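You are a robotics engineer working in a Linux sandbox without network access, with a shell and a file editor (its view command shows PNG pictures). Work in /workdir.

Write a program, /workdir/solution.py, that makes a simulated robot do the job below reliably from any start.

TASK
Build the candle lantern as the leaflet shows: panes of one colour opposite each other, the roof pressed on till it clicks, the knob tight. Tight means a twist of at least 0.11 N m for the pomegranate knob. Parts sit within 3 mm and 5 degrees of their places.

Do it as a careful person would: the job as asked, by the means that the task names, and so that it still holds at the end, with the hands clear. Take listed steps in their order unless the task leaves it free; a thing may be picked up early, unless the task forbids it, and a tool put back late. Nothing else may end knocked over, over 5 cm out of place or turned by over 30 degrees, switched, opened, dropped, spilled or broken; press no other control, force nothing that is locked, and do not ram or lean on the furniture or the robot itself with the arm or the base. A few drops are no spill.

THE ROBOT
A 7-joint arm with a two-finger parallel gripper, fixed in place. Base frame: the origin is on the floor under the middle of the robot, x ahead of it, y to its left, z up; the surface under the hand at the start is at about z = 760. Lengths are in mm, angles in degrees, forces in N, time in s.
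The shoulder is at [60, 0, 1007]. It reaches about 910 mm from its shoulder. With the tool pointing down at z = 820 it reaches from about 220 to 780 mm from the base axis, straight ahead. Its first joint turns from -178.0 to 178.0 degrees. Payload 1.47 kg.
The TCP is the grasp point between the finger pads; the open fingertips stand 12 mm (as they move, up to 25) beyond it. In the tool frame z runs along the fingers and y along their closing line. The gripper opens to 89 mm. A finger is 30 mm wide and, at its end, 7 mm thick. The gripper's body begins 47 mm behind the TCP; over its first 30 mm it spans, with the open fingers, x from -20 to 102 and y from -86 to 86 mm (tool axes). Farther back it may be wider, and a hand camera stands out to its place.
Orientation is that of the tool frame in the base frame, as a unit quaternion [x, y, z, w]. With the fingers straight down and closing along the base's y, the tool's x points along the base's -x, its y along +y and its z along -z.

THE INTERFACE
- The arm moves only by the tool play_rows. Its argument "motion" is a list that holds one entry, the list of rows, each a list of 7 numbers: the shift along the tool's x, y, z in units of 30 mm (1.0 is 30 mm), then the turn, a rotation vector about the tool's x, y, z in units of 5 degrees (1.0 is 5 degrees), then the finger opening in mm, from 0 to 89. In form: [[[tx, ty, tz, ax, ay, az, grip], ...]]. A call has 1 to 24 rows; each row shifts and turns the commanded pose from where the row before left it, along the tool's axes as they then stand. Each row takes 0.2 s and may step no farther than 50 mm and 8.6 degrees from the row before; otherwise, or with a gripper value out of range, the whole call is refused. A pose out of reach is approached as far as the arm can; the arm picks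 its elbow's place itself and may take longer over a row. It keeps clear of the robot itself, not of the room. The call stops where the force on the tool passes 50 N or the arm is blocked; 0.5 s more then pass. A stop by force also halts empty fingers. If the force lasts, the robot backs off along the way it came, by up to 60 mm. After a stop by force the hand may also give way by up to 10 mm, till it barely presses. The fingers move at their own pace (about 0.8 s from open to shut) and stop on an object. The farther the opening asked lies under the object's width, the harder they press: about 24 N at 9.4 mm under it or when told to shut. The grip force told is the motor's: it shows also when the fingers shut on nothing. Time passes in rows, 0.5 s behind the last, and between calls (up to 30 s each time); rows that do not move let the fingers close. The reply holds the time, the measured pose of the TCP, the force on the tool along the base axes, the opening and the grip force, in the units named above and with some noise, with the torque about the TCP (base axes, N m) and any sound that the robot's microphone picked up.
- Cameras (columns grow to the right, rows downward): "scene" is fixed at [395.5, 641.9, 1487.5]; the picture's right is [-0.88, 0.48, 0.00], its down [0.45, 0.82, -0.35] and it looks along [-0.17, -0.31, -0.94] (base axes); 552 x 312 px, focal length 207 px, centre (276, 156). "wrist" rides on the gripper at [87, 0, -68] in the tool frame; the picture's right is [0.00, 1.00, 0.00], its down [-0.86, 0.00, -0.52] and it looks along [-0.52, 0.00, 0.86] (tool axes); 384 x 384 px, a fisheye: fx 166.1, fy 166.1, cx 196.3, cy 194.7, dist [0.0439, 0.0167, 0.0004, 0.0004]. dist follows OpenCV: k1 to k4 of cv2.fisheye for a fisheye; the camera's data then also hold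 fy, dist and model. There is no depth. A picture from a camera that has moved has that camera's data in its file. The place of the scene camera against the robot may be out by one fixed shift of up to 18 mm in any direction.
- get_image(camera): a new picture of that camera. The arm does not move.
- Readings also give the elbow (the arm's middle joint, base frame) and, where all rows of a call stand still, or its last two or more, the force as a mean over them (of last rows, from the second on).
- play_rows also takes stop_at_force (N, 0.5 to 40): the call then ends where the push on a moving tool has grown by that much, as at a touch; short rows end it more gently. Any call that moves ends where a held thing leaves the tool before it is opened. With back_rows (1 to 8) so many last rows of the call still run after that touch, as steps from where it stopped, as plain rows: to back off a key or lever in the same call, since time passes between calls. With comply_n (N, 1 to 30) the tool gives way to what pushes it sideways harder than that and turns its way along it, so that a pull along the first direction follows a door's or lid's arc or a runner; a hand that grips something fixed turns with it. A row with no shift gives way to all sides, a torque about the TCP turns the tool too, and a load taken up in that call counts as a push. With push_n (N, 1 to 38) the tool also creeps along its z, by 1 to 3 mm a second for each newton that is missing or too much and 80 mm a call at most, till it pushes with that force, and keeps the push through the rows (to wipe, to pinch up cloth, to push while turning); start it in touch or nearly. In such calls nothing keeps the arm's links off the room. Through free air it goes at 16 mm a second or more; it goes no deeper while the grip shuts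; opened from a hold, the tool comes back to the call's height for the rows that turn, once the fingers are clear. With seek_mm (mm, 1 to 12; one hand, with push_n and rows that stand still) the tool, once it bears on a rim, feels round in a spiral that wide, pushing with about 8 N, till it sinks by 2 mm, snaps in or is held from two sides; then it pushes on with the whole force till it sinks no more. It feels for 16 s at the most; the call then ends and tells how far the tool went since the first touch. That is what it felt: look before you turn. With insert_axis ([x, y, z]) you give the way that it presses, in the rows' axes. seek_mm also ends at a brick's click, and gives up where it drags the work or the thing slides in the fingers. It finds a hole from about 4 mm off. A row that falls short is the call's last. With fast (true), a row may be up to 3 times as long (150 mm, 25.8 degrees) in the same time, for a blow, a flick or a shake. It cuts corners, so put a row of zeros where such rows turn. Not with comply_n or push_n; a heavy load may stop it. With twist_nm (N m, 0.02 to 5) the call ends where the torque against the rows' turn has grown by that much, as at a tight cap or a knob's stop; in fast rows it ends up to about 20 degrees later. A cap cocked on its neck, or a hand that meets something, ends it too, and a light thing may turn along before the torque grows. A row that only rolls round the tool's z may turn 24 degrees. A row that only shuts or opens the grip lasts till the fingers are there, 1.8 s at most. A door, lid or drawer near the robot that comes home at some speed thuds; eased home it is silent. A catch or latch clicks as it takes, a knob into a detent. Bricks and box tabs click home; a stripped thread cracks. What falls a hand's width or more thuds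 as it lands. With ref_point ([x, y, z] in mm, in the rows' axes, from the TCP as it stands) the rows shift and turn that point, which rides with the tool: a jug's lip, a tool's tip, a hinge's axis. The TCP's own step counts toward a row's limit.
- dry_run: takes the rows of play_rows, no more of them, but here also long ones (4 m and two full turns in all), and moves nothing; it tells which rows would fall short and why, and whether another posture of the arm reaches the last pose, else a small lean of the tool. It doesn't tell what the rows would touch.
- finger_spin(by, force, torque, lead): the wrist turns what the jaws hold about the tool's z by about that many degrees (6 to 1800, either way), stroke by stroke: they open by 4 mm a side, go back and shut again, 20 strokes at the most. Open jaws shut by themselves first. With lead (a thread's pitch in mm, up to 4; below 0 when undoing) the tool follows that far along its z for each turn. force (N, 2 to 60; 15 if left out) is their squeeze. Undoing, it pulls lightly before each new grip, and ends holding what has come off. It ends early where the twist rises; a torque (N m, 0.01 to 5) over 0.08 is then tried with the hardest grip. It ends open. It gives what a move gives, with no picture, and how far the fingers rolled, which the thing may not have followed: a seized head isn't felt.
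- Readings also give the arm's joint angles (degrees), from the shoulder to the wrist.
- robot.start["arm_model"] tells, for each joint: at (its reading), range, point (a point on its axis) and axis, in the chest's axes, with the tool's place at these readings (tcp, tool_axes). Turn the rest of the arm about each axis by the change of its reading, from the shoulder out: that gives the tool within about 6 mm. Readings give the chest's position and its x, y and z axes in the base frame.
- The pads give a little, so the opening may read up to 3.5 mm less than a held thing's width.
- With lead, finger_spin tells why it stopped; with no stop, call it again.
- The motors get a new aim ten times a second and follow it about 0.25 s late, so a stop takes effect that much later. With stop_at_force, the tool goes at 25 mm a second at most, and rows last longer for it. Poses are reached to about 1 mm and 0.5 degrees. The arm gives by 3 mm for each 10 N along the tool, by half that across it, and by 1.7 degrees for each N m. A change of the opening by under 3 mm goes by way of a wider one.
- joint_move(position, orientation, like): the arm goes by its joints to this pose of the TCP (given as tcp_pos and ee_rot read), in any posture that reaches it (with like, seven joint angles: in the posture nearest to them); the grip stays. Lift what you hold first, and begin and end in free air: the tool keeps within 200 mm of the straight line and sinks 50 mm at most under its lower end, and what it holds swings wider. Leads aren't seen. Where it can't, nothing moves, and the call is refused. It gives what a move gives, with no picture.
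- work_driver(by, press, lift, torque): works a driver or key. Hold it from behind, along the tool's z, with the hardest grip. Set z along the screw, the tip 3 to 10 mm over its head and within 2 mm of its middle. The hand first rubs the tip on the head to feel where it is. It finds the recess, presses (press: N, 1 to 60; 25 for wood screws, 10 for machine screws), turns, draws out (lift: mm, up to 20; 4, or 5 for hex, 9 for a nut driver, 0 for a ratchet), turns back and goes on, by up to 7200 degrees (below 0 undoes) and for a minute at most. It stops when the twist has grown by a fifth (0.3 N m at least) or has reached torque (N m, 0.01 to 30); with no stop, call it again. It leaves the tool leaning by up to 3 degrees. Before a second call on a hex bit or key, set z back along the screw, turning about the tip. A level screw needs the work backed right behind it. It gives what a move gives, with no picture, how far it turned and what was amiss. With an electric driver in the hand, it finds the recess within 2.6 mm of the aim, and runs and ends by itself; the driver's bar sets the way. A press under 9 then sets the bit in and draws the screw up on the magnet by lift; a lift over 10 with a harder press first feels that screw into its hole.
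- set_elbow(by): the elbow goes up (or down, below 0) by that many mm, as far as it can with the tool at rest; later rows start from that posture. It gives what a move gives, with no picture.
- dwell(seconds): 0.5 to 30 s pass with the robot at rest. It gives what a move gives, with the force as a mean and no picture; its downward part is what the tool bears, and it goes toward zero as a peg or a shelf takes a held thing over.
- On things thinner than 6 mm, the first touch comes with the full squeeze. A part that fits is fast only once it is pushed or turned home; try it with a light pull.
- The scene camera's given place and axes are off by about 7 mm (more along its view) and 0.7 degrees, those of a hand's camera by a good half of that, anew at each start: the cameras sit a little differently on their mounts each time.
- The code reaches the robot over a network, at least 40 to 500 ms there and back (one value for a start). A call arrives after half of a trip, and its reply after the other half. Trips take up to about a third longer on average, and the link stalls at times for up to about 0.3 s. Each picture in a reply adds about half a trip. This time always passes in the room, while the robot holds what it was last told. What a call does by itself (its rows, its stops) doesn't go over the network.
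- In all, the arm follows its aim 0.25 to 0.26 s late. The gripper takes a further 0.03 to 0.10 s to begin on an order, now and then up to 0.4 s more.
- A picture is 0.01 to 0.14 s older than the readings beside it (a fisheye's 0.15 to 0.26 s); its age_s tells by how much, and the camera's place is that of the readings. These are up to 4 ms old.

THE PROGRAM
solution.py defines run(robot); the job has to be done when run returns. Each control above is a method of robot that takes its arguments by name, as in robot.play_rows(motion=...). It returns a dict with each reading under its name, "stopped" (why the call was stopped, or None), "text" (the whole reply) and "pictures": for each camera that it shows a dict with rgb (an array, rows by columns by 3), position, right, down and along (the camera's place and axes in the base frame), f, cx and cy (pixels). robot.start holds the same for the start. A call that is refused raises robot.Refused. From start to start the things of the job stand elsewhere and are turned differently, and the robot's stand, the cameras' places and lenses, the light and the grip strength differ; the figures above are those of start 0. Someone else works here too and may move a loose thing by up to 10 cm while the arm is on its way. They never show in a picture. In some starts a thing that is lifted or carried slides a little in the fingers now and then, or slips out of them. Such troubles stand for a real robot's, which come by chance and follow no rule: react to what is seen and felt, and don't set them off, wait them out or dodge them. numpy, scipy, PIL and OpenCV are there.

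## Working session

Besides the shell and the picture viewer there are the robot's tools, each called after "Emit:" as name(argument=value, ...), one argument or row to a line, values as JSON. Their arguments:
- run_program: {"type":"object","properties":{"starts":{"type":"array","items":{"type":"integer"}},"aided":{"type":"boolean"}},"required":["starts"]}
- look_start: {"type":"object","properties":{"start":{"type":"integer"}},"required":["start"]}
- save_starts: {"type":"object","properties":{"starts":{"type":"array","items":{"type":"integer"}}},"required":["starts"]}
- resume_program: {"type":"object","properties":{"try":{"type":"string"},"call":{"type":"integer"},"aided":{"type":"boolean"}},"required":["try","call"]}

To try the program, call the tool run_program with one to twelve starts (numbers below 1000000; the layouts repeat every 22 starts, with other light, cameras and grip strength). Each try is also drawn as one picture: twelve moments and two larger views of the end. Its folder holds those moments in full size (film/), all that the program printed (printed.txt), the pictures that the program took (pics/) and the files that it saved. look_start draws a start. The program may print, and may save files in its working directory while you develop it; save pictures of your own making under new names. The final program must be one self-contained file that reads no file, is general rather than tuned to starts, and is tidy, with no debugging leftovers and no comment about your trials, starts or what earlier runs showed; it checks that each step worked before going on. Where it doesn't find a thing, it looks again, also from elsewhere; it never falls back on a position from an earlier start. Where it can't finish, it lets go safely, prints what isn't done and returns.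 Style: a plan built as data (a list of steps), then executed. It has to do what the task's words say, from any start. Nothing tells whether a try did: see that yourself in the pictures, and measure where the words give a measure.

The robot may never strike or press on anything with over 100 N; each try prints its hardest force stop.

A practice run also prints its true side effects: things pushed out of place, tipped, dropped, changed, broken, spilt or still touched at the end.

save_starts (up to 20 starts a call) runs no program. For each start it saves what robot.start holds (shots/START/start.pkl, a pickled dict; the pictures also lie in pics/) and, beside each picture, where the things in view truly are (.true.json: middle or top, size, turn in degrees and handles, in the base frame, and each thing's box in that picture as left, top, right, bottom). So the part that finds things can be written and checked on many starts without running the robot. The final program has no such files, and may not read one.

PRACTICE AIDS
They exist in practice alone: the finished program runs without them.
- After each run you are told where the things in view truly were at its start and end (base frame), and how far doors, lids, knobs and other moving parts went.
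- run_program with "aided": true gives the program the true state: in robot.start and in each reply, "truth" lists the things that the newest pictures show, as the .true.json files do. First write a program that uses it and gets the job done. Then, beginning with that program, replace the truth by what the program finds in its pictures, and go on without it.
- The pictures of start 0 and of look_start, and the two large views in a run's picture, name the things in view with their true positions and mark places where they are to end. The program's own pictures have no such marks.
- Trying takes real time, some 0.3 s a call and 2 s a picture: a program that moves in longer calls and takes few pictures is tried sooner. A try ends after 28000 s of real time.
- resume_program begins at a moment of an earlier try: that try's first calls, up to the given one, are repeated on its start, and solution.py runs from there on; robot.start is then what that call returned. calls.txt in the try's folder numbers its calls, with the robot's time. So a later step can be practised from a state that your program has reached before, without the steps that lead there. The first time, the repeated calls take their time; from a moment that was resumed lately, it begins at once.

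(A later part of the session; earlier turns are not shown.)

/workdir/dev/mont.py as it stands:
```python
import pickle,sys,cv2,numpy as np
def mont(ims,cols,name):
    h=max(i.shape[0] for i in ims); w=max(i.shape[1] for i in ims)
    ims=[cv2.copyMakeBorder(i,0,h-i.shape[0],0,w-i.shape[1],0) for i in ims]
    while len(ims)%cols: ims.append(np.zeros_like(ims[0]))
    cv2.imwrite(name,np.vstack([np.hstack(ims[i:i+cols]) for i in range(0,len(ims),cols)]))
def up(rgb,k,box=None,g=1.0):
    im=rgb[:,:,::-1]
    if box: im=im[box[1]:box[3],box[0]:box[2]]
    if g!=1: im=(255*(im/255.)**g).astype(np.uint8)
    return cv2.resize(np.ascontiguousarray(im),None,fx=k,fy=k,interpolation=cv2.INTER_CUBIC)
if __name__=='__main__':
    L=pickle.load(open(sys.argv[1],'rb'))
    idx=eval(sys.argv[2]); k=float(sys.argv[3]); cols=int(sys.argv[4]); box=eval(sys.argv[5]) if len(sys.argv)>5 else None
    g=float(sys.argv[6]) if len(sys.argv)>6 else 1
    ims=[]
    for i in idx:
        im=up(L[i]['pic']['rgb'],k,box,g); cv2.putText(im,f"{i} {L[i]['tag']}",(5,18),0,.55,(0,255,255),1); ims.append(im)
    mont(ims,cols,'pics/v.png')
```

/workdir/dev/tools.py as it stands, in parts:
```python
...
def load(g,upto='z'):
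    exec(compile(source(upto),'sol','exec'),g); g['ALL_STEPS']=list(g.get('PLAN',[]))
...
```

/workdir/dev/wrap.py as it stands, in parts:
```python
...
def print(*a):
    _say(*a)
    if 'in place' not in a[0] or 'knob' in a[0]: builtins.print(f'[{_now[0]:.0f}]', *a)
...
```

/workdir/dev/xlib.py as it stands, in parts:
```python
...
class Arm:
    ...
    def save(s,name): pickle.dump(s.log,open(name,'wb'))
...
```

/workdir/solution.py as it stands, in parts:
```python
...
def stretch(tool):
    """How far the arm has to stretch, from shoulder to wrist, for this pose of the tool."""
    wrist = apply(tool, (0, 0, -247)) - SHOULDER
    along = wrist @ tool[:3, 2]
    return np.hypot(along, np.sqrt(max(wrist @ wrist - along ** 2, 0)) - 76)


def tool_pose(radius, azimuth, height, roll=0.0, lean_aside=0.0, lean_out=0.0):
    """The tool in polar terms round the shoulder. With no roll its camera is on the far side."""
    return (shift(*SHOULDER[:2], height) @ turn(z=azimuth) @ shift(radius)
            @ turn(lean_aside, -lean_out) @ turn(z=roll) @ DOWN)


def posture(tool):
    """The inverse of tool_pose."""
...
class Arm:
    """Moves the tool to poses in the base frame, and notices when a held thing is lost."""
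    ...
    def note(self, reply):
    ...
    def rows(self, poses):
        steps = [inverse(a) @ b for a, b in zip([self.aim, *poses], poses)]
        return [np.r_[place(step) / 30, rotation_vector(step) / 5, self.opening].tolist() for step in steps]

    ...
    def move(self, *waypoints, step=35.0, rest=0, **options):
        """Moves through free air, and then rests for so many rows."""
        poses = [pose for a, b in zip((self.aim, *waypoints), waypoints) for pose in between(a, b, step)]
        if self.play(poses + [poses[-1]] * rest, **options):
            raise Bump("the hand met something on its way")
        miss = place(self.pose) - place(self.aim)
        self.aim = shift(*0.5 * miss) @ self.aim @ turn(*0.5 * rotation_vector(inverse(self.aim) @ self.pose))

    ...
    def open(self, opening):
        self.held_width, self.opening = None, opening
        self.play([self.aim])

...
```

View /workdir/runs/041_start227/film.png

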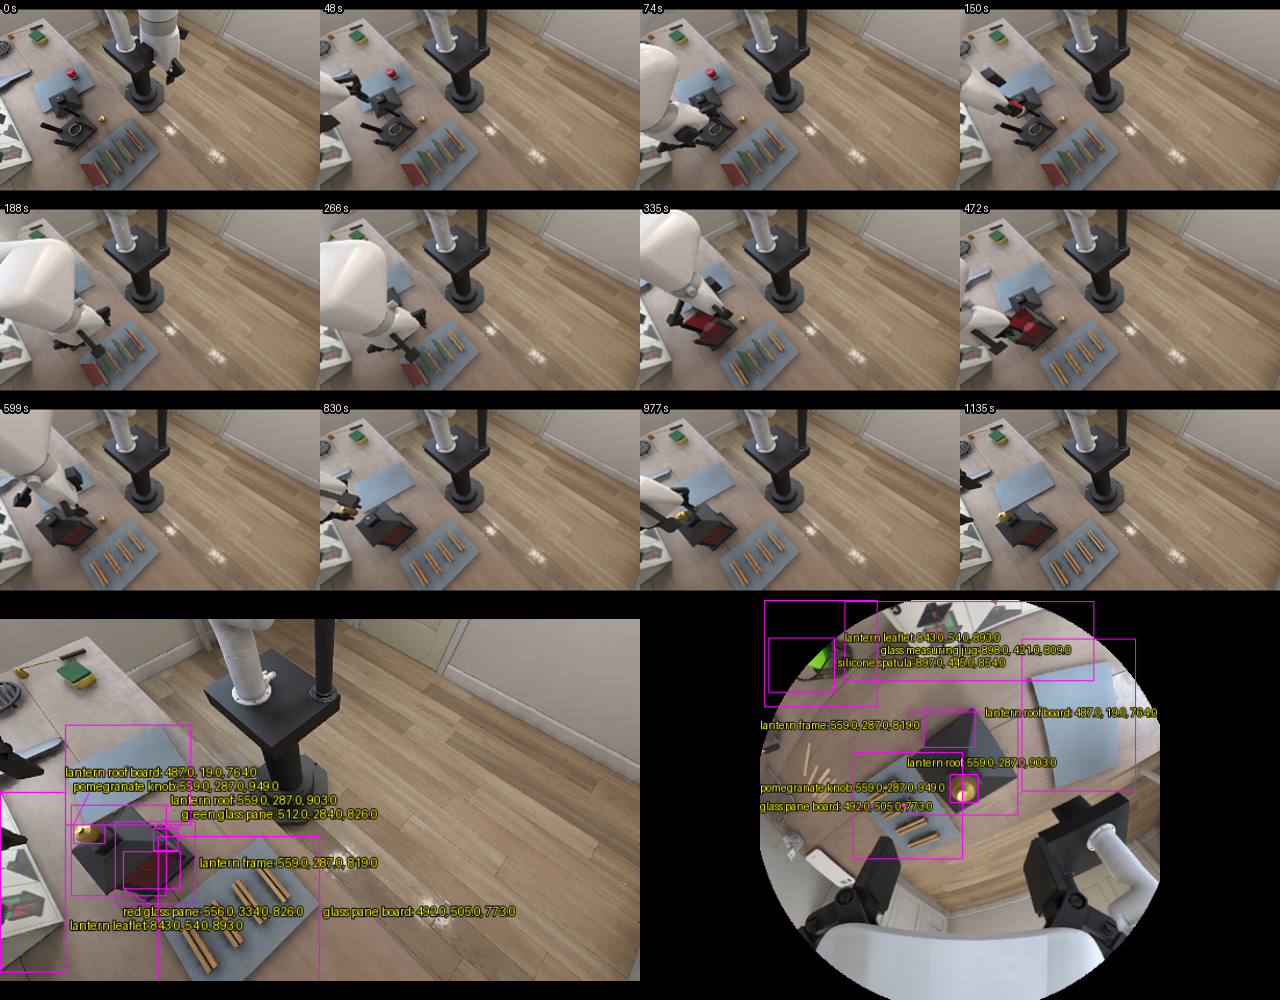

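```bash
cd /workdir && python3 - <<'EOF'
import pickle,glob,collections
c=collections.Counter()
for f in glob.glob('shots/*/start.pkl'):
    s=pickle.load(open(f,'rb')); c[tuple(round(x) for x in s['chest position'])]+=1
print(c)
EOF
cat runs/042_start227/pics/549_wrist.json | head -c 600; echo
cat > dev/x_reach.py <<'EOF'


def run(robot):
    np.set_printoptions(precision=1, suppress=True, linewidth=200)
    arm = Arm(robot)
    def go(goal):
        a, b = posture(arm.aim), posture(goal)
        n = int(np.linalg.norm((b - a) * (1, 8, 1, 5, 5, 5)) / 28) + 2
        arm.move(*map(within_reach, np.linspace(a, b, n)[1:]))
    go(tool_pose(520, 30, 1060))
    for z, lean, roll in ((1060, 0, 0), (1060, 4, 0), (1060, 0, 60), (1060, 4, -60), (1010, 0, 0), (1100, 8, 0), (1100, 20, 0), (950, 0, 0), (920, 0, 60), (920, 12, 0)):
        r = 500
        while stretch(tool_pose(r, 30, z, roll, 0, lean)) < 610: r += 1
        go(tool_pose(r - 60, 30, z, roll, 0, lean)); go(tool_pose(r, 30, z, roll, 0, lean))
        out = None
        for k in range(16):
            goal = tool_pose(r + 4 * k, 30, z, roll, 0, lean)
            d = arm.note(robot.play_rows(motion=[arm.rows([goal])]))
            arm.aim = goal
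            if "out of reach" in d["text"]:
                arm.aim = arm.pose
                out = d["text"][:150].replace("\n", " ")
                break
        print(z, lean, roll, "stretch %.0f" % stretch(goal), "got %.0f" % stretch(arm.pose), arm.joints, out)
        go(tool_pose(r - 60, 30, z, roll, 0, lean))
EOF
cat dev/src/*.py dev/x_reach.py > solution.py && python3 -c "import solution"
```

```text
Counter({(0, 0, 1007): 40})
{"position": [473.1, 292.8, 1078.5], "right": [0.0559, 0.9983, 0.0161], "down": [0.8573, -0.0563, 0.5118], "along": [0.5119, -0.0149, -0.859], "f": 166.1, "cx": 196.3, "cy": 194.7, "fy": 166.1, "dist": [0.0439, 0.0167, 0.0004, 0.0004], "model": "fisheye", "age_s": 0.204}
```

Emit:
resume_program(
  try="041_start227",
  call=1,
  aided=true,
)

```text
start 227: the program ran to its end; ended at 233 s after 160 calls; force stops 0; side effects: none; picture: runs/043_start227/film.png
truly, at the start (base frame, mm): lantern frame middle [559.0, 287.0, 819.0], turned 5.0 degrees; lantern candle middle [419.0, 19.0, 795.0], turned -125.0 degrees; red glass pane middle [405.0, 509.0, 821.0], turned -93.0 degrees; green glass pane middle [463.0, 507.0, 821.0], turned -93.0 degrees; red glass pane middle [579.0, 501.0, 821.0], turned -93.0 degrees; green glass pane middle [521.0, 504.0, 821.0], turned -93.0 degrees; lantern roof middle [526.0, 130.0, 800.0], turned -11.0 degrees; pomegranate knob middle [450.0, 331.0, 780.0], turned -142.0 degrees; glass pane board middle [492.0, 505.0, 773.0], turned -93.0 degrees
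truly, at the end (base frame, mm): lantern frame middle [559.0, 287.0, 819.0], turned 5.0 degrees; lantern candle middle [419.0, 19.0, 795.0], turned -125.0 degrees; red glass pane middle [405.0, 509.0, 821.0], turned -93.0 degrees; green glass pane middle [463.0, 507.0, 821.0], turned -93.0 degrees; red glass pane middle [579.0, 501.0, 821.0], turned -93.0 degrees; green glass pane middle [521.0, 504.0, 821.0], turned -93.0 degrees; lantern roof middle [526.0, 130.0, 800.0], turned -11.0 degrees; pomegranate knob middle [450.0, 331.0, 780.0], turned -142.0 degrees; glass pane board middle [492.0, 505.0, 773.0], turned -93.0 degrees; silicone spatula middle [897.0, 445.0, 854.0], turned 73.0 degrees; glass measuring jug middle [898.0, 421.0, 809.0], turned -132.0 degrees; lantern leaflet middle [843.0, 54.0, 893.0], turned -91.0 degrees; lantern roof board middle [487.0, 19.0, 764.0], turned -98.0 degrees; craft stick middle [683.0, 674.0, 761.0], turned -92.0 degrees; craft stick middle [712.0, 669.0, 761.0], turned -88.0 degrees; craft stick middle [670.0, 685.0, 761.0], turned -92.0 degrees
1060 0 0 stretch 657 got 649 [31.0, 52.4, -4.5, 23.2, 3.7, 104.2, -0.7] time_s: 29.6 tcp_pos: [625.9, 326.7, 1058.2] ee_rot: [0.966, 0.258, 0.002, -0.001] force: [-0.4, 0.7, 0.1] wrist_torque: [0.01, 0.03, 0.0] gripper_wid
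1060 4 0 stretch 653 got 649 [30.9, 51.5, -3.4, 25.5, 2.7, 98.7, -0.6] time_s: 50.1 tcp_pos: [642.6, 336.3, 1059.8] ee_rot: [0.965, 0.258, 0.036, -0.009] force: [0.3, 0.0, 1.0] wrist_torque: [-0.01, -0.04, -0.01] gripper_
1060 0 60 stretch 653 got 649 [29.3, 52.0, 2.4, 23.6, -1.6, 104.5, -59.7] time_s: 73.0 tcp_pos: [624.3, 325.6, 1059.0] ee_rot: [0.707, 0.707, 0.0, -0.002] force: [0.3, 0.7, 0.8] wrist_torque: [0.0, 0.02, -0.01] gripper_width
1060 4 -60 stretch 653 got 648 [31.0, 55.6, -5.3, 18.0, 4.6, 102.5, 59.1] time_s: 98.0 tcp_pos: [640.7, 336.3, 1059.7] ee_rot: [0.966, -0.256, 0.025, -0.025] force: [-0.3, 0.5, -0.3] wrist_torque: [0.0, 0.03, 0.02] gripper_w
1010 0 0 stretch 655 got 649 [29.3, 56.6, 3.1, 24.2, -2.7, 99.3, 0.7] time_s: 120.8 tcp_pos: [644.5, 337.4, 1009.3] ee_rot: [0.966, 0.257, -0.001, 0.0] force: [0.1, 0.0, 0.2] wrist_torque: [0.02, 0.0, 0.0] gripper_width:
1100 8 0 stretch 655 got 649 [29.1, 50.6, 3.7, 21.5, -3.2, 100.0, 0.5] time_s: 143.2 tcp_pos: [641.9, 334.6, 1098.0] ee_rot: [0.964, 0.258, 0.068, -0.017] force: [0.4, 0.3, 0.1] wrist_torque: [0.03, -0.02, 0.04] gripper_w
1100 20 0 stretch 653 got 649 [29.3, 51.5, 2.8, 24.8, -2.4, 83.7, 0.5] time_s: 164.3 tcp_pos: [694.2, 366.0, 1099.7] ee_rot: [0.951, 0.255, 0.169, -0.045] force: [0.3, -0.3, -0.1] wrist_torque: [0.01, 0.03, 0.03] gripper_
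950 0 0 stretch 652 got 649 [29.5, 62.1, 1.9, 24.2, -1.4, 93.7, 0.3] time_s: 186.2 tcp_pos: [662.8, 348.1, 949.9] ee_rot: [0.966, 0.259, -0.001, -0.002] force: [0.5, 0.6, -0.4] wrist_torque: [0.0, 0.01, -0.04] gripper_w
920 0 60 stretch 653 got 649 [28.5, 67.1, 9.0, 20.1, -8.4, 92.9, -58.3] time_s: 207.9 tcp_pos: [670.1, 353.0, 921.0] ee_rot: [0.708, 0.707, 0.001, 0.001] force: [0.2, -0.5, -0.2] wrist_torque: [0.01, 0.02, 0.0] gripper_wid
920 12 0 stretch 653 got 649 [29.8, 66.0, 1.2, 25.7, -1.3, 76.3, 0.1] time_s: 230.0 tcp_pos: [717.8, 379.7, 920.2] ee_rot: [0.96, 0.259, 0.101, -0.027] force: [-0.5, 0.8, 0.1] wrist_torque: [0.0, 0.0, 0.04] gripper_width
```

```bash
cd /workdir && cp dev/final_041.py solution.py && md5sum solution.py
```

```text
a0d8cfc91ff180a75786831cdc0a1699  solution.py
```

```bash
cd /workdir && cat > dev/x_reach2.py <<'EOF'


def run(robot):
    np.set_printoptions(precision=1, suppress=True, linewidth=200)
    arm = Arm(robot)
    print(arm.joints, posture(arm.pose))
    a, b = posture(arm.aim), np.array([660.6, 29.9, posture(arm.aim)[2], 0, 0, 0])
    n = int(np.linalg.norm((b - a) * (1, 8, 1, 5, 5, 5)) / 28) + 2
    poses = list(map(within_reach, np.linspace(a, b, n)[1:]))
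    print(robot.dry_run(motion=[arm.rows(poses)])["text"][:400])
    d = arm.note(robot.play_rows(motion=[arm.rows(poses)]))
    print(d["text"][:900])
    print(posture(poses[-1]), stretch(poses[-1]), posture(arm.pose), stretch(arm.pose))
EOF
cat dev/src/*.py dev/x_reach2.py > solution.py && python3 -c "import solution"
```

```text
(no output)
```

Emit:
resume_program(
  try="041_start227",
  call=493,
  aided=true,
)

```text
start 227: the program crashed; ended at 1130 s after 1 calls; force stops 0; side effects: none; picture: runs/044_start227/film.png
truly, at the start (base frame, mm): lantern frame middle [559.0, 287.0, 819.0], turned 5.0 degrees; lantern candle middle [419.0, 19.0, 795.0], turned -125.0 degrees; red glass pane middle [405.0, 509.0, 821.0], turned -93.0 degrees; green glass pane middle [463.0, 507.0, 821.0], turned -93.0 degrees; red glass pane middle [579.0, 501.0, 821.0], turned -93.0 degrees; green glass pane middle [521.0, 504.0, 821.0], turned -93.0 degrees; lantern roof middle [526.0, 130.0, 800.0], turned -11.0 degrees; pomegranate knob middle [450.0, 331.0, 780.0], turned -142.0 degrees; glass pane board middle [492.0, 505.0, 773.0], turned -93.0 degrees
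truly, at the end (base frame, mm): lantern frame middle [559.0, 287.0, 819.0], turned 5.0 degrees; red glass pane middle [555.0, 334.0, 826.0], turned -175.0 degrees; green glass pane middle [512.0, 283.0, 826.0], turned -85.0 degrees; lantern roof middle [559.0, 287.0, 903.0], turned 5.0 degrees; pomegranate knob middle [551.0, -164.0, 775.0], turned 2.0 degrees; glass pane board middle [492.0, 505.0, 773.0], turned -93.0 degrees; lantern roof board middle [487.0, 19.0, 764.0], turned -98.0 degrees; lantern leaflet middle [843.0, 54.0, 893.0], turned -91.0 degrees; silicone spatula middle [897.0, 445.0, 854.0], turned 73.0 degrees; glass measuring jug middle [898.0, 421.0, 809.0], turned -132.0 degrees
[72.4, 83.1, -122.3, 78.6, 90.1, 123.4, 175.3] [ 575.8   30.1 1010.3  146.7    0.9    0.3]
Traceback (most recent call last):
  File "solution.py", line 1534, in run
    print(robot.dry_run(motion=[arm.rows(poses)])["text"][:400])
          ~~~~~~~~~~~~~^^^^^^^^^^^^^^^^^^^^^^^^^^
Refused: the rows must be a list of 1 to 24 entries
```

```bash
cd /workdir && cp dev/final_041.py solution.py && md5sum solution.py
```

```text
a0d8cfc91ff180a75786831cdc0a1699  solution.py
```

Emit:
run_program(
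  starts=[232,233,234,235,236,237,238,239,240,241,242,243],
  aided=false,
)

```text
start 232: the program ran to its end; ended at 837 s after 468 calls; force stops 0; side effects: none; picture: runs/045_start232/film.png
truly, at the start (base frame, mm): lantern frame middle [358.0, 396.0, 819.0], turned -114.0 degrees; lantern candle middle [426.0, 200.0, 790.0], turned -75.0 degrees; red glass pane middle [116.0, 606.0, 821.0], turned -30.0 degrees; green glass pane middle [146.0, 656.0, 821.0], turned -30.0 degrees; red glass pane middle [204.0, 756.0, 821.0], turned -30.0 degrees; green glass pane middle [175.0, 706.0, 821.0], turned -30.0 degrees; lantern roof middle [556.0, 342.0, 802.0], turned 113.0 degrees; pomegranate knob middle [614.0, 212.0, 789.0], turned 83.0 degrees; glass pane board middle [160.0, 681.0, 773.0], turned -30.0 degrees
truly, at the end (base frame, mm): lantern frame middle [358.0, 396.0, 819.0], turned -114.0 degrees; red glass pane middle [315.0, 416.0, 826.0], turned -114.0 degrees; lantern roof middle [358.0, 396.0, 903.0], turned 156.0 degrees; pomegranate knob middle [358.0, 396.0, 949.0], turned 114.0 degrees; lantern roof board middle [555.0, 287.0, 764.0], turned -45.0 degrees
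candle: in place
first red pane: in place
second red pane: in place
first green pane: in place
second green pane: in place
roof: in place
knob: in place

start 233: the program ran to its end; ended at 1026 s after 476 calls; force stops 0; side effects: none; picture: runs/045_start233/film.png
truly, at the start (base frame, mm): lantern frame middle [297.0, 296.0, 819.0], turned -36.0 degrees; lantern candle middle [386.0, 230.0, 786.0], turned 134.0 degrees; red glass pane middle [97.0, 495.0, 821.0], turned -63.0 degrees; green glass pane middle [149.0, 522.0, 821.0], turned -63.0 degrees; red glass pane middle [252.0, 575.0, 821.0], turned -63.0 degrees; green glass pane middle [200.0, 549.0, 821.0], turned -63.0 degrees; lantern roof middle [585.0, 51.0, 799.0], turned 128.0 degrees; pomegranate knob middle [444.0, 274.0, 775.0], turned 18.0 degrees; lantern roof board middle [520.0, 181.0, 764.0], turned -45.0 degrees; spoon rest middle [774.0, 181.0, 774.0], turned 39.0 degrees
truly, at the end (base frame, mm): lantern frame middle [297.0, 296.0, 819.0], turned -36.0 degrees; red glass pane middle [259.0, 324.0, 826.0], turned -126.0 degrees; lantern roof middle [297.0, 296.0, 903.0], turned 144.0 degrees; pomegranate knob middle [297.0, 296.0, 949.0], turned 74.0 degrees; lantern roof board middle [520.0, 181.0, 764.0], turned -45.0 degrees; glass pane board middle [175.0, 535.0, 773.0], turned -63.0 degrees
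candle: in place
first red pane: in place
second red pane: in place
first green pane: in place
second green pane: in place
roof: in place
knob: in place

start 234: the program ran to its end; ended at 813 s after 427 calls; force stops 0; side effects: none; picture: runs/045_start234/film.png
truly, at the start (base frame, mm): lantern frame middle [349.0, 503.0, 819.0], turned 36.0 degrees; lantern candle middle [438.0, 392.0, 795.0], turned -24.0 degrees; red glass pane middle [-13.0, 663.0, 821.0], turned -64.0 degrees; green glass pane middle [39.0, 689.0, 821.0], turned -64.0 degrees; red glass pane middle [144.0, 740.0, 821.0], turned -64.0 degrees; green glass pane middle [92.0, 715.0, 821.0], turned -64.0 degrees; lantern roof middle [216.0, 403.0, 793.0], turned -45.0 degrees; pomegranate knob middle [479.0, 146.0, 780.0], turned -51.0 degrees; glass pane board middle [66.0, 702.0, 773.0], turned -64.0 degrees
truly, at the end (base frame, mm): lantern frame middle [349.0, 503.0, 819.0], turned 36.0 degrees; lantern roof middle [349.0, 503.0, 903.0], turned -145.0 degrees; pomegranate knob middle [349.0, 503.0, 949.0], turned -17.0 degrees; lantern roof board middle [441.0, 325.0, 764.0], turned -47.0 degrees; lantern leaflet middle [618.0, 638.0, 893.0], turned -51.0 degrees
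candle: in place
first red pane: in place
second red pane: in place
first green pane: in place
second green pane: in place
roof: in place
knob: in place

start 235: the program ran to its end; ended at 968 s after 520 calls; force stops 0; side effects: none; picture: runs/045_start235/film.png
truly, at the start (base frame, mm): lantern frame middle [277.0, 365.0, 819.0], turned 50.0 degrees; lantern candle middle [325.0, 282.0, 780.0], turned -130.0 degrees; red glass pane middle [115.0, 592.0, 821.0], turned -70.0 degrees; green glass pane middle [170.0, 612.0, 821.0], turned -70.0 degrees; red glass pane middle [279.0, 652.0, 821.0], turned -70.0 degrees; green glass pane middle [224.0, 632.0, 821.0], turned -70.0 degrees; lantern roof middle [531.0, 263.0, 802.0], turned 154.0 degrees; pomegranate knob middle [401.0, 389.0, 780.0], turned 95.0 degrees; lantern roof board middle [528.0, 262.0, 764.0], turned -48.0 degrees
truly, at the end (base frame, mm): lantern frame middle [277.0, 365.0, 819.0], turned 50.0 degrees; red glass pane middle [240.0, 395.0, 826.0], turned -130.0 degrees; lantern roof middle [277.0, 365.0, 903.0], turned 140.0 degrees; pomegranate knob middle [277.0, 365.0, 949.0], turned 121.0 degrees; glass pane board middle [196.0, 622.0, 773.0], turned -70.0 degrees; lantern roof board middle [528.0, 262.0, 764.0], turned -48.0 degrees
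candle: in place
first red pane: in place
second red pane: in place
first green pane: in place
second green pane: in place
roof: in place
knob: in place

start 236: the program ran to its end; ended at 878 s after 449 calls; force stops 0; side effects: none; picture: runs/045_start236/film.png
truly, at the start (base frame, mm): lantern frame middle [417.0, 200.0, 819.0], turned -147.0 degrees; lantern candle middle [296.0, 62.0, 795.0], turned 6.0 degrees; red glass pane middle [359.0, 448.0, 821.0], turned -98.0 degrees; green glass pane middle [416.0, 441.0, 821.0], turned -98.0 degrees; red glass pane middle [531.0, 425.0, 821.0], turned -98.0 degrees; green glass pane middle [474.0, 433.0, 821.0], turned -98.0 degrees; lantern roof middle [475.0, 16.0, 802.0], turned 66.0 degrees; pomegranate knob middle [345.0, -144.0, 775.0], turned 50.0 degrees; lantern roof board middle [424.0, -18.0, 764.0], turned -87.0 degrees; lantern leaflet middle [793.0, 53.0, 893.0], turned -90.0 degrees; glass pane board middle [445.0, 437.0, 773.0], turned -98.0 degrees
truly, at the end (base frame, mm): lantern frame middle [417.0, 200.0, 819.0], turned -147.0 degrees; red glass pane middle [391.0, 239.0, 826.0], turned -147.0 degrees; lantern roof middle [417.0, 200.0, 903.0], turned 123.0 degrees; pomegranate knob middle [417.0, 200.0, 949.0], turned -165.0 degrees; lantern roof board middle [424.0, -18.0, 764.0], turned -87.0 degrees; glass pane board middle [445.0, 437.0, 773.0], turned -98.0 degrees
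truly, parts that move: left hot plate heat dial turns from 210 (shut) to 0 (open) degrees: 210 at the start, 210 to 210 on the way, 210 at the end
candle: in place
first red pane: in place
second red pane: in place
first green pane: in place
second green pane: in place
roof: in place
knob: in place

start 237: the program ran to its end; ended at 724 s after 411 calls; force stops 0; side effects: none; picture: runs/045_start237/film.png
truly, at the start (base frame, mm): lantern frame middle [499.0, 186.0, 819.0], turned -1.0 degrees; lantern candle middle [293.0, -196.0, 786.0], turned -125.0 degrees; red glass pane middle [364.0, 399.0, 821.0], turned -86.0 degrees; green glass pane middle [422.0, 403.0, 821.0], turned -86.0 degrees; red glass pane middle [537.0, 410.0, 821.0], turned -86.0 degrees; green glass pane middle [479.0, 407.0, 821.0], turned -86.0 degrees; lantern roof middle [374.0, -21.0, 802.0], turned 6.0 degrees; pomegranate knob middle [372.0, 83.0, 780.0], turned 114.0 degrees; glass pane board middle [450.0, 405.0, 773.0], turned -86.0 degrees
truly, at the end (base frame, mm): lantern frame middle [499.0, 186.0, 819.0], turned -1.0 degrees; green glass pane middle [452.0, 186.0, 826.0], turned -91.0 degrees; red glass pane middle [499.0, 138.0, 826.0], turned 179.0 degrees; lantern roof middle [499.0, 186.0, 903.0], turned -1.0 degrees; pomegranate knob middle [499.0, 186.0, 949.0], turned 139.0 degrees; glass pane board middle [450.0, 405.0, 773.0], turned -86.0 degrees; lantern roof board middle [483.0, -75.0, 764.0], turned -93.0 degrees; lantern leaflet middle [801.0, 1.0, 893.0], turned -90.0 degrees
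candle: in place
first red pane: in place
second red pane: in place
first green pane: in place
second green pane: in place
roof: in place
knob: in place

start 238: the program ran to its end; ended at 913 s after 480 calls; force stops 0; side effects: none; picture: runs/045_start238/film.png
truly, at the start (base frame, mm): lantern frame middle [404.0, 437.0, 819.0], turned -37.0 degrees; lantern candle middle [459.0, 300.0, 790.0], turned 150.0 degrees; red glass pane middle [154.0, 528.0, 821.0], turned -38.0 degrees; green glass pane middle [190.0, 574.0, 821.0], turned -38.0 degrees; red glass pane middle [261.0, 666.0, 821.0], turned -38.0 degrees; green glass pane middle [225.0, 620.0, 821.0], turned -38.0 degrees; lantern roof middle [590.0, 74.0, 800.0], turned 179.0 degrees; pomegranate knob middle [322.0, 345.0, 780.0], turned 7.0 degrees; lantern roof board middle [542.0, 214.0, 764.0], turned -42.0 degrees; glass pane board middle [207.0, 597.0, 773.0], turned -38.0 degrees
truly, at the end (base frame, mm): lantern frame middle [404.0, 437.0, 819.0], turned -37.0 degrees; lantern roof middle [404.0, 437.0, 903.0], turned -126.0 degrees; pomegranate knob middle [404.0, 437.0, 949.0], turned 18.0 degrees; glass pane board middle [207.0, 597.0, 773.0], turned -38.0 degrees; lantern leaflet middle [719.0, 533.0, 893.0], turned -39.0 degrees; lantern roof board middle [542.0, 214.0, 764.0], turned -42.0 degrees
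candle: in place
first red pane: in place
second red pane: in place
first green pane: in place
second green pane: in place
roof: in place
knob: in place

start 239: the program ran to its end; ended at 815 s after 434 calls; force stops 0; side effects: none; picture: runs/045_start239/film.png
truly, at the start (base frame, mm): lantern frame middle [415.0, 129.0, 819.0], turned -32.0 degrees; lantern candle middle [371.0, -20.0, 795.0], turned -37.0 degrees; red glass pane middle [380.0, 417.0, 821.0], turned -87.0 degrees; green glass pane middle [438.0, 420.0, 821.0], turned -87.0 degrees; red glass pane middle [554.0, 426.0, 821.0], turned -87.0 degrees; green glass pane middle [496.0, 423.0, 821.0], turned -87.0 degrees; lantern roof middle [497.0, -90.0, 802.0], turned -103.0 degrees; pomegranate knob middle [346.0, -170.0, 789.0], turned -107.0 degrees; lantern roof board middle [433.0, -90.0, 764.0], turned -89.0 degrees; spoon rest middle [625.0, -270.0, 774.0], turned -6.0 degrees; lantern leaflet middle [776.0, 14.0, 893.0], turned -86.0 degrees
truly, at the end (base frame, mm): lantern frame middle [415.0, 129.0, 819.0], turned -32.0 degrees; red glass pane middle [374.0, 153.0, 826.0], turned -122.0 degrees; green glass pane middle [440.0, 169.0, 826.0], turned 148.0 degrees; lantern roof middle [415.0, 129.0, 903.0], turned -32.0 degrees; pomegranate knob middle [415.0, 129.0, 949.0], turned -62.0 degrees; lantern roof board middle [433.0, -90.0, 764.0], turned -89.0 degrees; glass pane board middle [467.0, 421.0, 773.0], turned -87.0 degrees; lantern leaflet middle [776.0, 14.0, 893.0], turned -86.0 degrees
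candle: in place
first red pane: in place
second red pane: in place
first green pane: in place
second green pane: in place
roof: in place
knob: in place

start 240: the program ran to its end; ended at 442 s after 252 calls; force stops 0; side effects: none; picture: runs/045_start240/film.png
truly, at the start (base frame, mm): lantern frame middle [417.0, 212.0, 819.0], turned 71.0 degrees; lantern candle middle [282.0, -119.0, 790.0], turned 149.0 degrees; red glass pane middle [399.0, 411.0, 821.0], turned -86.0 degrees; green glass pane middle [457.0, 415.0, 821.0], turned -86.0 degrees; red glass pane middle [572.0, 423.0, 821.0], turned -86.0 degrees; green glass pane middle [515.0, 419.0, 821.0], turned -86.0 degrees; lantern roof middle [389.0, -171.0, 799.0], turned 179.0 degrees; pomegranate knob middle [343.0, 74.0, 780.0], turned 58.0 degrees; glass pane board middle [486.0, 417.0, 773.0], turned -86.0 degrees
truly, at the end (base frame, mm): lantern frame middle [417.0, 212.0, 819.0], turned 71.0 degrees; lantern candle middle [416.0, 213.0, 800.0], turned -113.0 degrees; red glass pane middle [372.0, 228.0, 826.0], turned -108.0 degrees; green glass pane middle [486.0, 416.0, 829.0], turned -86.0 degrees; red glass pane middle [461.0, 198.0, 826.0], turned -108.0 degrees; green glass pane middle [516.0, 419.0, 821.0], turned -86.0 degrees; lantern roof middle [389.0, -171.0, 799.0], turned 179.0 degrees; pomegranate knob middle [343.0, 74.0, 780.0], turned 58.0 degrees; sponge middle [375.0, -430.0, 776.0]; candle snuffer middle [408.0, -570.0, 775.0], turned 174.0 degrees; trivet middle [600.0, -510.0, 769.0], turned -85.0 degrees; spoon rest middle [625.0, -220.0, 774.0], turned -6.0 degrees
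truly, parts that move: left hot plate heat dial turns from 210 (shut) to 0 (open) degrees: 210 at the start, 210 to 210 on the way, 210 at the end
candle: in place
first red pane: in place
second red pane: in place
first green pane: the part slipped out of the fingers
Stopped: the first green pane is nowhere to be seen. Not done: first green pane, second green pane, roof, knob.

start 241: the program ran to its end; ended at 779 s after 432 calls; force stops 0; side effects: none; picture: runs/045_start241/film.png
truly, at the start (base frame, mm): lantern frame middle [316.0, 447.0, 819.0], turned -124.0 degrees; lantern candle middle [218.0, 354.0, 786.0], turned 158.0 degrees; red glass pane middle [121.0, 532.0, 821.0], turned -45.0 degrees; green glass pane middle [161.0, 573.0, 821.0], turned -45.0 degrees; red glass pane middle [243.0, 656.0, 821.0], turned -45.0 degrees; green glass pane middle [202.0, 615.0, 821.0], turned -45.0 degrees; lantern roof middle [531.0, 311.0, 802.0], turned -136.0 degrees; pomegranate knob middle [333.0, 300.0, 780.0], turned -111.0 degrees; lantern roof board middle [510.0, 246.0, 764.0], turned -47.0 degrees; lantern leaflet middle [659.0, 538.0, 893.0], turned -45.0 degrees
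truly, at the end (base frame, mm): lantern frame middle [316.0, 447.0, 819.0], turned -124.0 degrees; red glass pane middle [277.0, 473.0, 826.0], turned -124.0 degrees; lantern roof middle [316.0, 447.0, 903.0], turned -125.0 degrees; pomegranate knob middle [316.0, 447.0, 949.0], turned -19.0 degrees; glass pane board middle [182.0, 594.0, 773.0], turned -45.0 degrees; lantern roof board middle [510.0, 246.0, 764.0], turned -47.0 degrees; lantern leaflet middle [659.0, 538.0, 893.0], turned -45.0 degrees
candle: in place
first red pane: in place
second red pane: in place
first green pane: in place
second green pane: in place
roof: in place
knob: the fingers closed to 0 mm instead of 30 mm
knob: in place

start 242: the program ran to its end; ended at 956 s after 488 calls; force stops 0; side effects: none; picture: runs/045_start242/film.png
truly, at the start (base frame, mm): lantern frame middle [372.0, 486.0, 819.0], turned -136.0 degrees; lantern candle middle [368.0, 326.0, 786.0], turned -156.0 degrees; red glass pane middle [103.0, 552.0, 821.0], turned -53.0 degrees; green glass pane middle [149.0, 587.0, 821.0], turned -53.0 degrees; red glass pane middle [242.0, 657.0, 821.0], turned -53.0 degrees; green glass pane middle [196.0, 622.0, 821.0], turned -53.0 degrees; lantern roof middle [571.0, 130.0, 802.0], turned -38.0 degrees; pomegranate knob middle [328.0, 256.0, 780.0], turned 146.0 degrees; glass pane board middle [173.0, 604.0, 773.0], turned -53.0 degrees
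truly, at the end (base frame, mm): lantern frame middle [295.0, 446.0, 819.0], turned -140.0 degrees; lantern roof middle [295.0, 446.0, 903.0], turned -50.0 degrees; pomegranate knob middle [295.0, 446.0, 949.0], turned 157.0 degrees; glass pane board middle [172.0, 604.0, 773.0], turned -53.0 degrees; lantern roof board middle [542.0, 243.0, 764.0], turned -41.0 degrees
candle: in place
first red pane: in place
second red pane: in place
first green pane: in place
second green pane: in place
roof: in place
knob: in place

start 243: the program ran to its end; ended at 761 s after 429 calls; force stops 0; side effects: none; picture: runs/045_start243/film.png
truly, at the start (base frame, mm): lantern frame middle [360.0, 464.0, 819.0], turned 113.0 degrees; lantern candle middle [353.0, 290.0, 786.0], turned -113.0 degrees; red glass pane middle [112.0, 543.0, 821.0], turned -49.0 degrees; green glass pane middle [156.0, 581.0, 821.0], turned -49.0 degrees; red glass pane middle [243.0, 658.0, 821.0], turned -49.0 degrees; green glass pane middle [199.0, 620.0, 821.0], turned -49.0 degrees; lantern roof middle [562.0, 304.0, 802.0], turned 116.0 degrees; pomegranate knob middle [210.0, 346.0, 780.0], turned 80.0 degrees; lantern roof board middle [559.0, 226.0, 764.0], turned -50.0 degrees
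truly, at the end (base frame, mm): lantern frame middle [360.0, 464.0, 819.0], turned 113.0 degrees; green glass pane middle [317.0, 445.0, 826.0], turned -67.0 degrees; lantern roof middle [360.0, 464.0, 903.0], turned 113.0 degrees; pomegranate knob middle [360.0, 464.0, 949.0], turned 71.0 degrees; glass pane board middle [178.0, 601.0, 773.0], turned -49.0 degrees; lantern leaflet middle [702.0, 517.0, 893.0], turned -48.0 degrees; lantern roof board middle [559.0, 226.0, 764.0], turned -50.0 degrees
candle: in place
first red pane: in place
second red pane: in place
first green pane: in place
second green pane: in place
roof: in place
knob: in place
```

View /workdir/runs/045_start240/film.png

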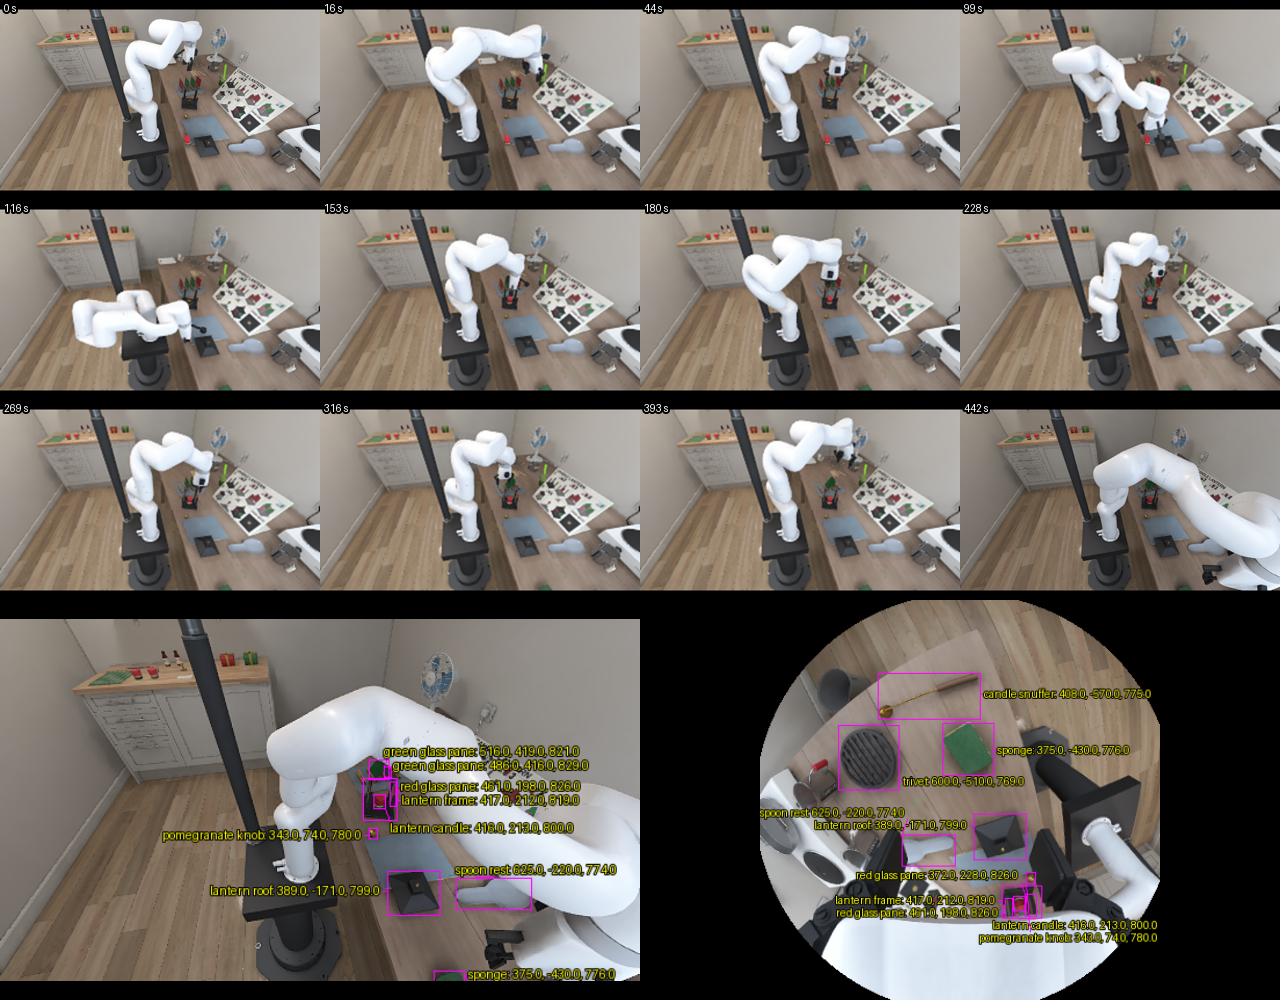

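```bash
cd /workdir && ls runs/045_start240/pics | grep png | tr '\n' ' '; echo; sed -n 190,252p runs/045_start240/calls.txt | tr '\n' ';'; ls runs/045_start240/film
```

```text
000_scene.png 000_wrist.png 005_wrist.png 009_wrist.png 013_wrist.png 016_wrist.png 020_wrist.png 024_wrist.png 028_wrist.png 032_wrist.png 035_wrist.png 040_wrist.png 046_wrist.png 050_wrist.png 069_wrist.png 085_wrist.png 089_wrist.png 092_wrist.png 096_wrist.png 111_wrist.png 131_wrist.png 135_wrist.png 139_wrist.png 143_wrist.png 158_wrist.png 174_wrist.png 177_wrist.png 180_wrist.png 184_wrist.png 199_wrist.png 202_wrist.png 206_wrist.png 209_wrist.png 213_wrist.png 216_wrist.png 220_wrist.png 223_wrist.png 228_wrist.png 232_wrist.png 235_wrist.png 238_wrist.png 243_wrist.png 248_wrist.png 253_wrist.png 257_wrist.png 261_wrist.png 264_wrist.png 267_wrist.png 273_wrist.png 276_wrist.png 281_wrist.png 286_wrist.png 
190 337.4 s play_rows;191 338.5 s dwell;192 338.6 s get_image;193 343.3 s set_elbow;194 348.3 s play_rows;195 349.1 s play_rows;196 350.2 s dwell;197 350.4 s get_image;198 352.4 s play_rows;199 353.6 s dwell;200 353.6 s get_image;201 355.9 s play_rows;202 356.9 s dwell;203 357.1 s get_image;204 358.9 s play_rows;205 360.1 s dwell;206 360.2 s get_image;207 366.6 s play_rows;208 368.8 s play_rows;209 369.6 s play_rows;210 370.8 s dwell;211 370.9 s get_image;212 372.1 s set_elbow;213 376.9 s play_rows;214 378.0 s dwell;215 378.1 s get_image;216 379.5 s set_elbow;217 380.3 s play_rows;218 383.7 s play_rows;219 384.8 s dwell;220 384.9 s get_image;221 385.9 s set_elbow;222 388.9 s play_rows;223 390.0 s dwell;224 390.1 s get_image;225 393.2 s play_rows;226 394.3 s dwell;227 394.4 s get_image;228 397.5 s play_rows;229 398.6 s dwell;230 398.8 s get_image;231 401.9 s play_rows;232 403.0 s dwell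;233 403.1 s get_image;234 410.8 s set_elbow;235 415.4 s play_rows;236 416.2 s play_rows;237 417.3 s dwell;238 417.4 s get_image;239 419.3 s play_rows;240 420.4 s dwell;241 420.6 s get_image;242 427.2 s play_rows;243 429.0 s play_rows;244 429.8 s play_rows;245 430.9 s dwell;246 431.0 s get_image;247 432.1 s set_elbow;248 436.9 s play_rows;249 438.0 s dwell;250 438.1 s get_image;251 440.1 s set_elbow;252 442.0 s play_rows;00_0s.png
01_16s.png
02_44s.png
03_99s.png
04_116s.png
05_153s.png
06_180s.png
07_228s.png
08_269s.png
09_316s.png
10_393s.png
11_442s.png
```

```bash
cd /workdir && python3 - <<'EOF'
from PIL import Image, ImageDraw
ids=['184','199','202','206','209','213']
sheet=Image.new('RGB',(3*576,2*576))
for i,k in enumerate(ids):
    im=Image.open(f'runs/045_start240/pics/{k}_wrist.png').convert('RGB').resize((576,576),Image.LANCZOS)
    ImageDraw.Draw(im).text((4,4),k,fill='white'); sheet.paste(im,(576*(i%3),576*(i//3)))
sheet.save('dev/v240.png')
EOF
cat dev/tools.py | head -60; cat dev/t12.py | head -40
```

```text
import sys,pickle,glob,time,numpy as np,cv2
sys.path.insert(0,'/workdir/dev')
from mont import mont,up
np.set_printoptions(precision=2, suppress=True, linewidth=170)
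def source(upto='z'):
    return ''.join(open(f).read() for f in sorted(glob.glob('/workdir/dev/src/*.py')) if f.split('/')[-1][0]<=upto)
def load(g,upto='z'):
    exec(compile(source(upto),'sol','exec'),g); g['ALL_STEPS']=list(g.get('PLAN',[]))
def overlay(pic,rgb,things,k=3,pad=14,g=.7,others=(),size=None,text=None):
    uv=np.vstack([pic.pixels(t.points) for t in things])
    x0,y0=np.clip(uv.min(0)-pad,0,370).astype(int); x1,y1=np.clip(uv.max(0)+pad,12,383).astype(int)
    if size: k=size/max(x1-x0,y1-y0)
    im=cv2.resize((255*(rgb[y0:y1,x0:x1,::-1]/255.)**g).astype(np.uint8),None,fx=k,fy=k,interpolation=cv2.INTER_CUBIC)
    for t in things:
        for c,P,u,n in pic.outline(t,others):
            for p in u: cv2.circle(im,tuple(np.round(((p-[x0,y0]+.5)*k-.5)*16).astype(int)),14,(255,255,0),-1,cv2.LINE_AA,4)
    if text: cv2.putText(im,text,(3,14),0,.45,(0,255,255),1)
    return im
def colourmap(p):
    a=np.zeros((384,384,3))
    for c,col in dict(dark=(255,255,255),red=(0,0,255),green=(0,255,0),brass=(0,255,255),blue=(255,80,0)).items(): a+=p.match[c][...,None]*col
    return (np.clip(a,0,255)*p.open[...,None]+(1-p.open[...,None])*p.rgb[...,::-1]*.6).astype(np.uint8)
def truths(e):
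    t=e['truth'] or []; return t['things'] if isinstance(t,dict) else t
def loadlog(g,f,n=4):
    L=[e for e in pickle.load(open(f,'rb')) if e['pic'].get('model')=='fisheye']
    e=L[0]; T=np.eye(4); T[:3,3]=e['p']; T[:3,:3]=e['R']; cam=g['Camera'](e['pic'],T)
    cam.mount=g['shift'](86.5,0,-67.8)@g['turn'](-24.4,-24.41,87.57)
    P=[g['Picture'](cam,e['pic'],np.vstack([np.c_[e['R'],e['p']],[0,0,0,1]]),e['w']) for e in L]; cam.balance(P[:n]); return L,P,cam
def calibrated(g,f):
    L,P,cam=loadlog(g,f)
    tr=[t for e in L[:8] for t in truths(e) if t['name']=='lantern frame'][0]
    th=g['Thing'](g['FRAME'],g['shift'](tr['centre'][0],tr['centre'][1],760)@g['turn'](z=tr['yaw']))
    F=[p for p,e in zip(P,L) if e['tag']=='f']
    if 'e3' in f: cam.balance([p for p,e in zip(P,L) if e['tag']=='all'] or P)
    s,th=g['climb'](th,F,(6,6,0,0,0,4))
    sh,th=g['fit'](th,F[1:],(10,10,.3,.05,.05,5),mount_spread=(4,4,4,.5,.5,.5))
    return L,P,cam,th,g['place'](th.pose)-[tr['centre'][0],tr['centre'][1],760]
def runlog(g,run):
    """Pictures of a wrapped run, rebuilt with the camera as it was at the end."""
    import json
    L=pickle.load(open(f'/workdir/runs/{run}/log.pkl','rb'))
    js=sorted(f for f in glob.glob(f'/workdir/runs/{run}/pics/*wrist.json'))
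    d=json.load(open(js[0])); d=dict(d,rgb=L[0]['rgb'])
    for k,v in (('fx','f'),('focal','f'),('focal_px','f')):
        if k in d and 'f' not in d: d['f']=d[k]
    def data(e): return dict(d,rgb=e['rgb'],position=e['told'][:3,3],right=e['told'][:3,0],down=e['told'][:3,1],along=e['told'][:3,2])
    cam=g['Camera'](data(L[0]),L[0]['reading']); cam.mount,cam.correction,cam.gain=L[-1]['mount'],L[-1]['corr'],L[-1]['gain']
    return L,[g['Picture'](cam,data(e),e['reading'],e['w']) for e in L],cam
def things_of(g,e):
    sh={s.name:s.part for s in g['ALL_STEPS']}; sh.update(frame=g['FRAME'],rack=g['HOLDERS'])
    return {k:g['Thing'](sh[k],v) for k,v in e['things'].items()},{k:g['Thing'](g['BOARD'],v) for k,v in e['boards'].items()}
from tools import *
load(globals())
print(len(ROOF_REGRIPS),len(PANE_REGRIPS),sorted({int(round(tilt(g.pose))) for g in ROOF_REGRIPS}))
class A:
    aim=tool_pose(450,40,950)
    def raise_elbow(s): pass
    def can_follow(s,w): return True
def builder(run,i):
    L,P,cam=runlog(globals(),run)
    b=Builder.__new__(Builder); b.things,b.boards=things_of(globals(),L[i]); b.built=L[i]['built']; b.margin=0; b.arm=A(); b.camera=cam; b.held=None
    b.take=lambda st,s,g: print('   take',posture(s@g.pose),place(g.pose),round(180-tilt(g.pose)),g.clearance); b.set_down=lambda st,go,g: print('   put',posture(go@g.pose),place(go),round(tilt(go)))
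    return b,L,P
if __name__=='__main__':
  for run,i,k in (('020_start15',12,0),('020_start12',27,2),('020_start18',49,3),('020_start8',41,6),('020_start13',48,6)):
    b,L,P=builder(run,i); step=PLAN[k]; t=time.process_time()
    if step.name not in b.things or k==6:
        tr=[x for x in L[i-1]['truth'] if 'knob' in x['name']][0]
        b.things[step.name]=b.matches(step,P[i-1:i+1] if run=='020_start8' else P[46:48],tr['centre'],130)[0][1]
    print(run,b.things[step.name].middle,tilt(b.things[step.name].pose))
    try: b.rearrange(step,b.things[step.name])
    except Trouble as e: print(e)
    print('   cpu',time.process_time()-t)
```

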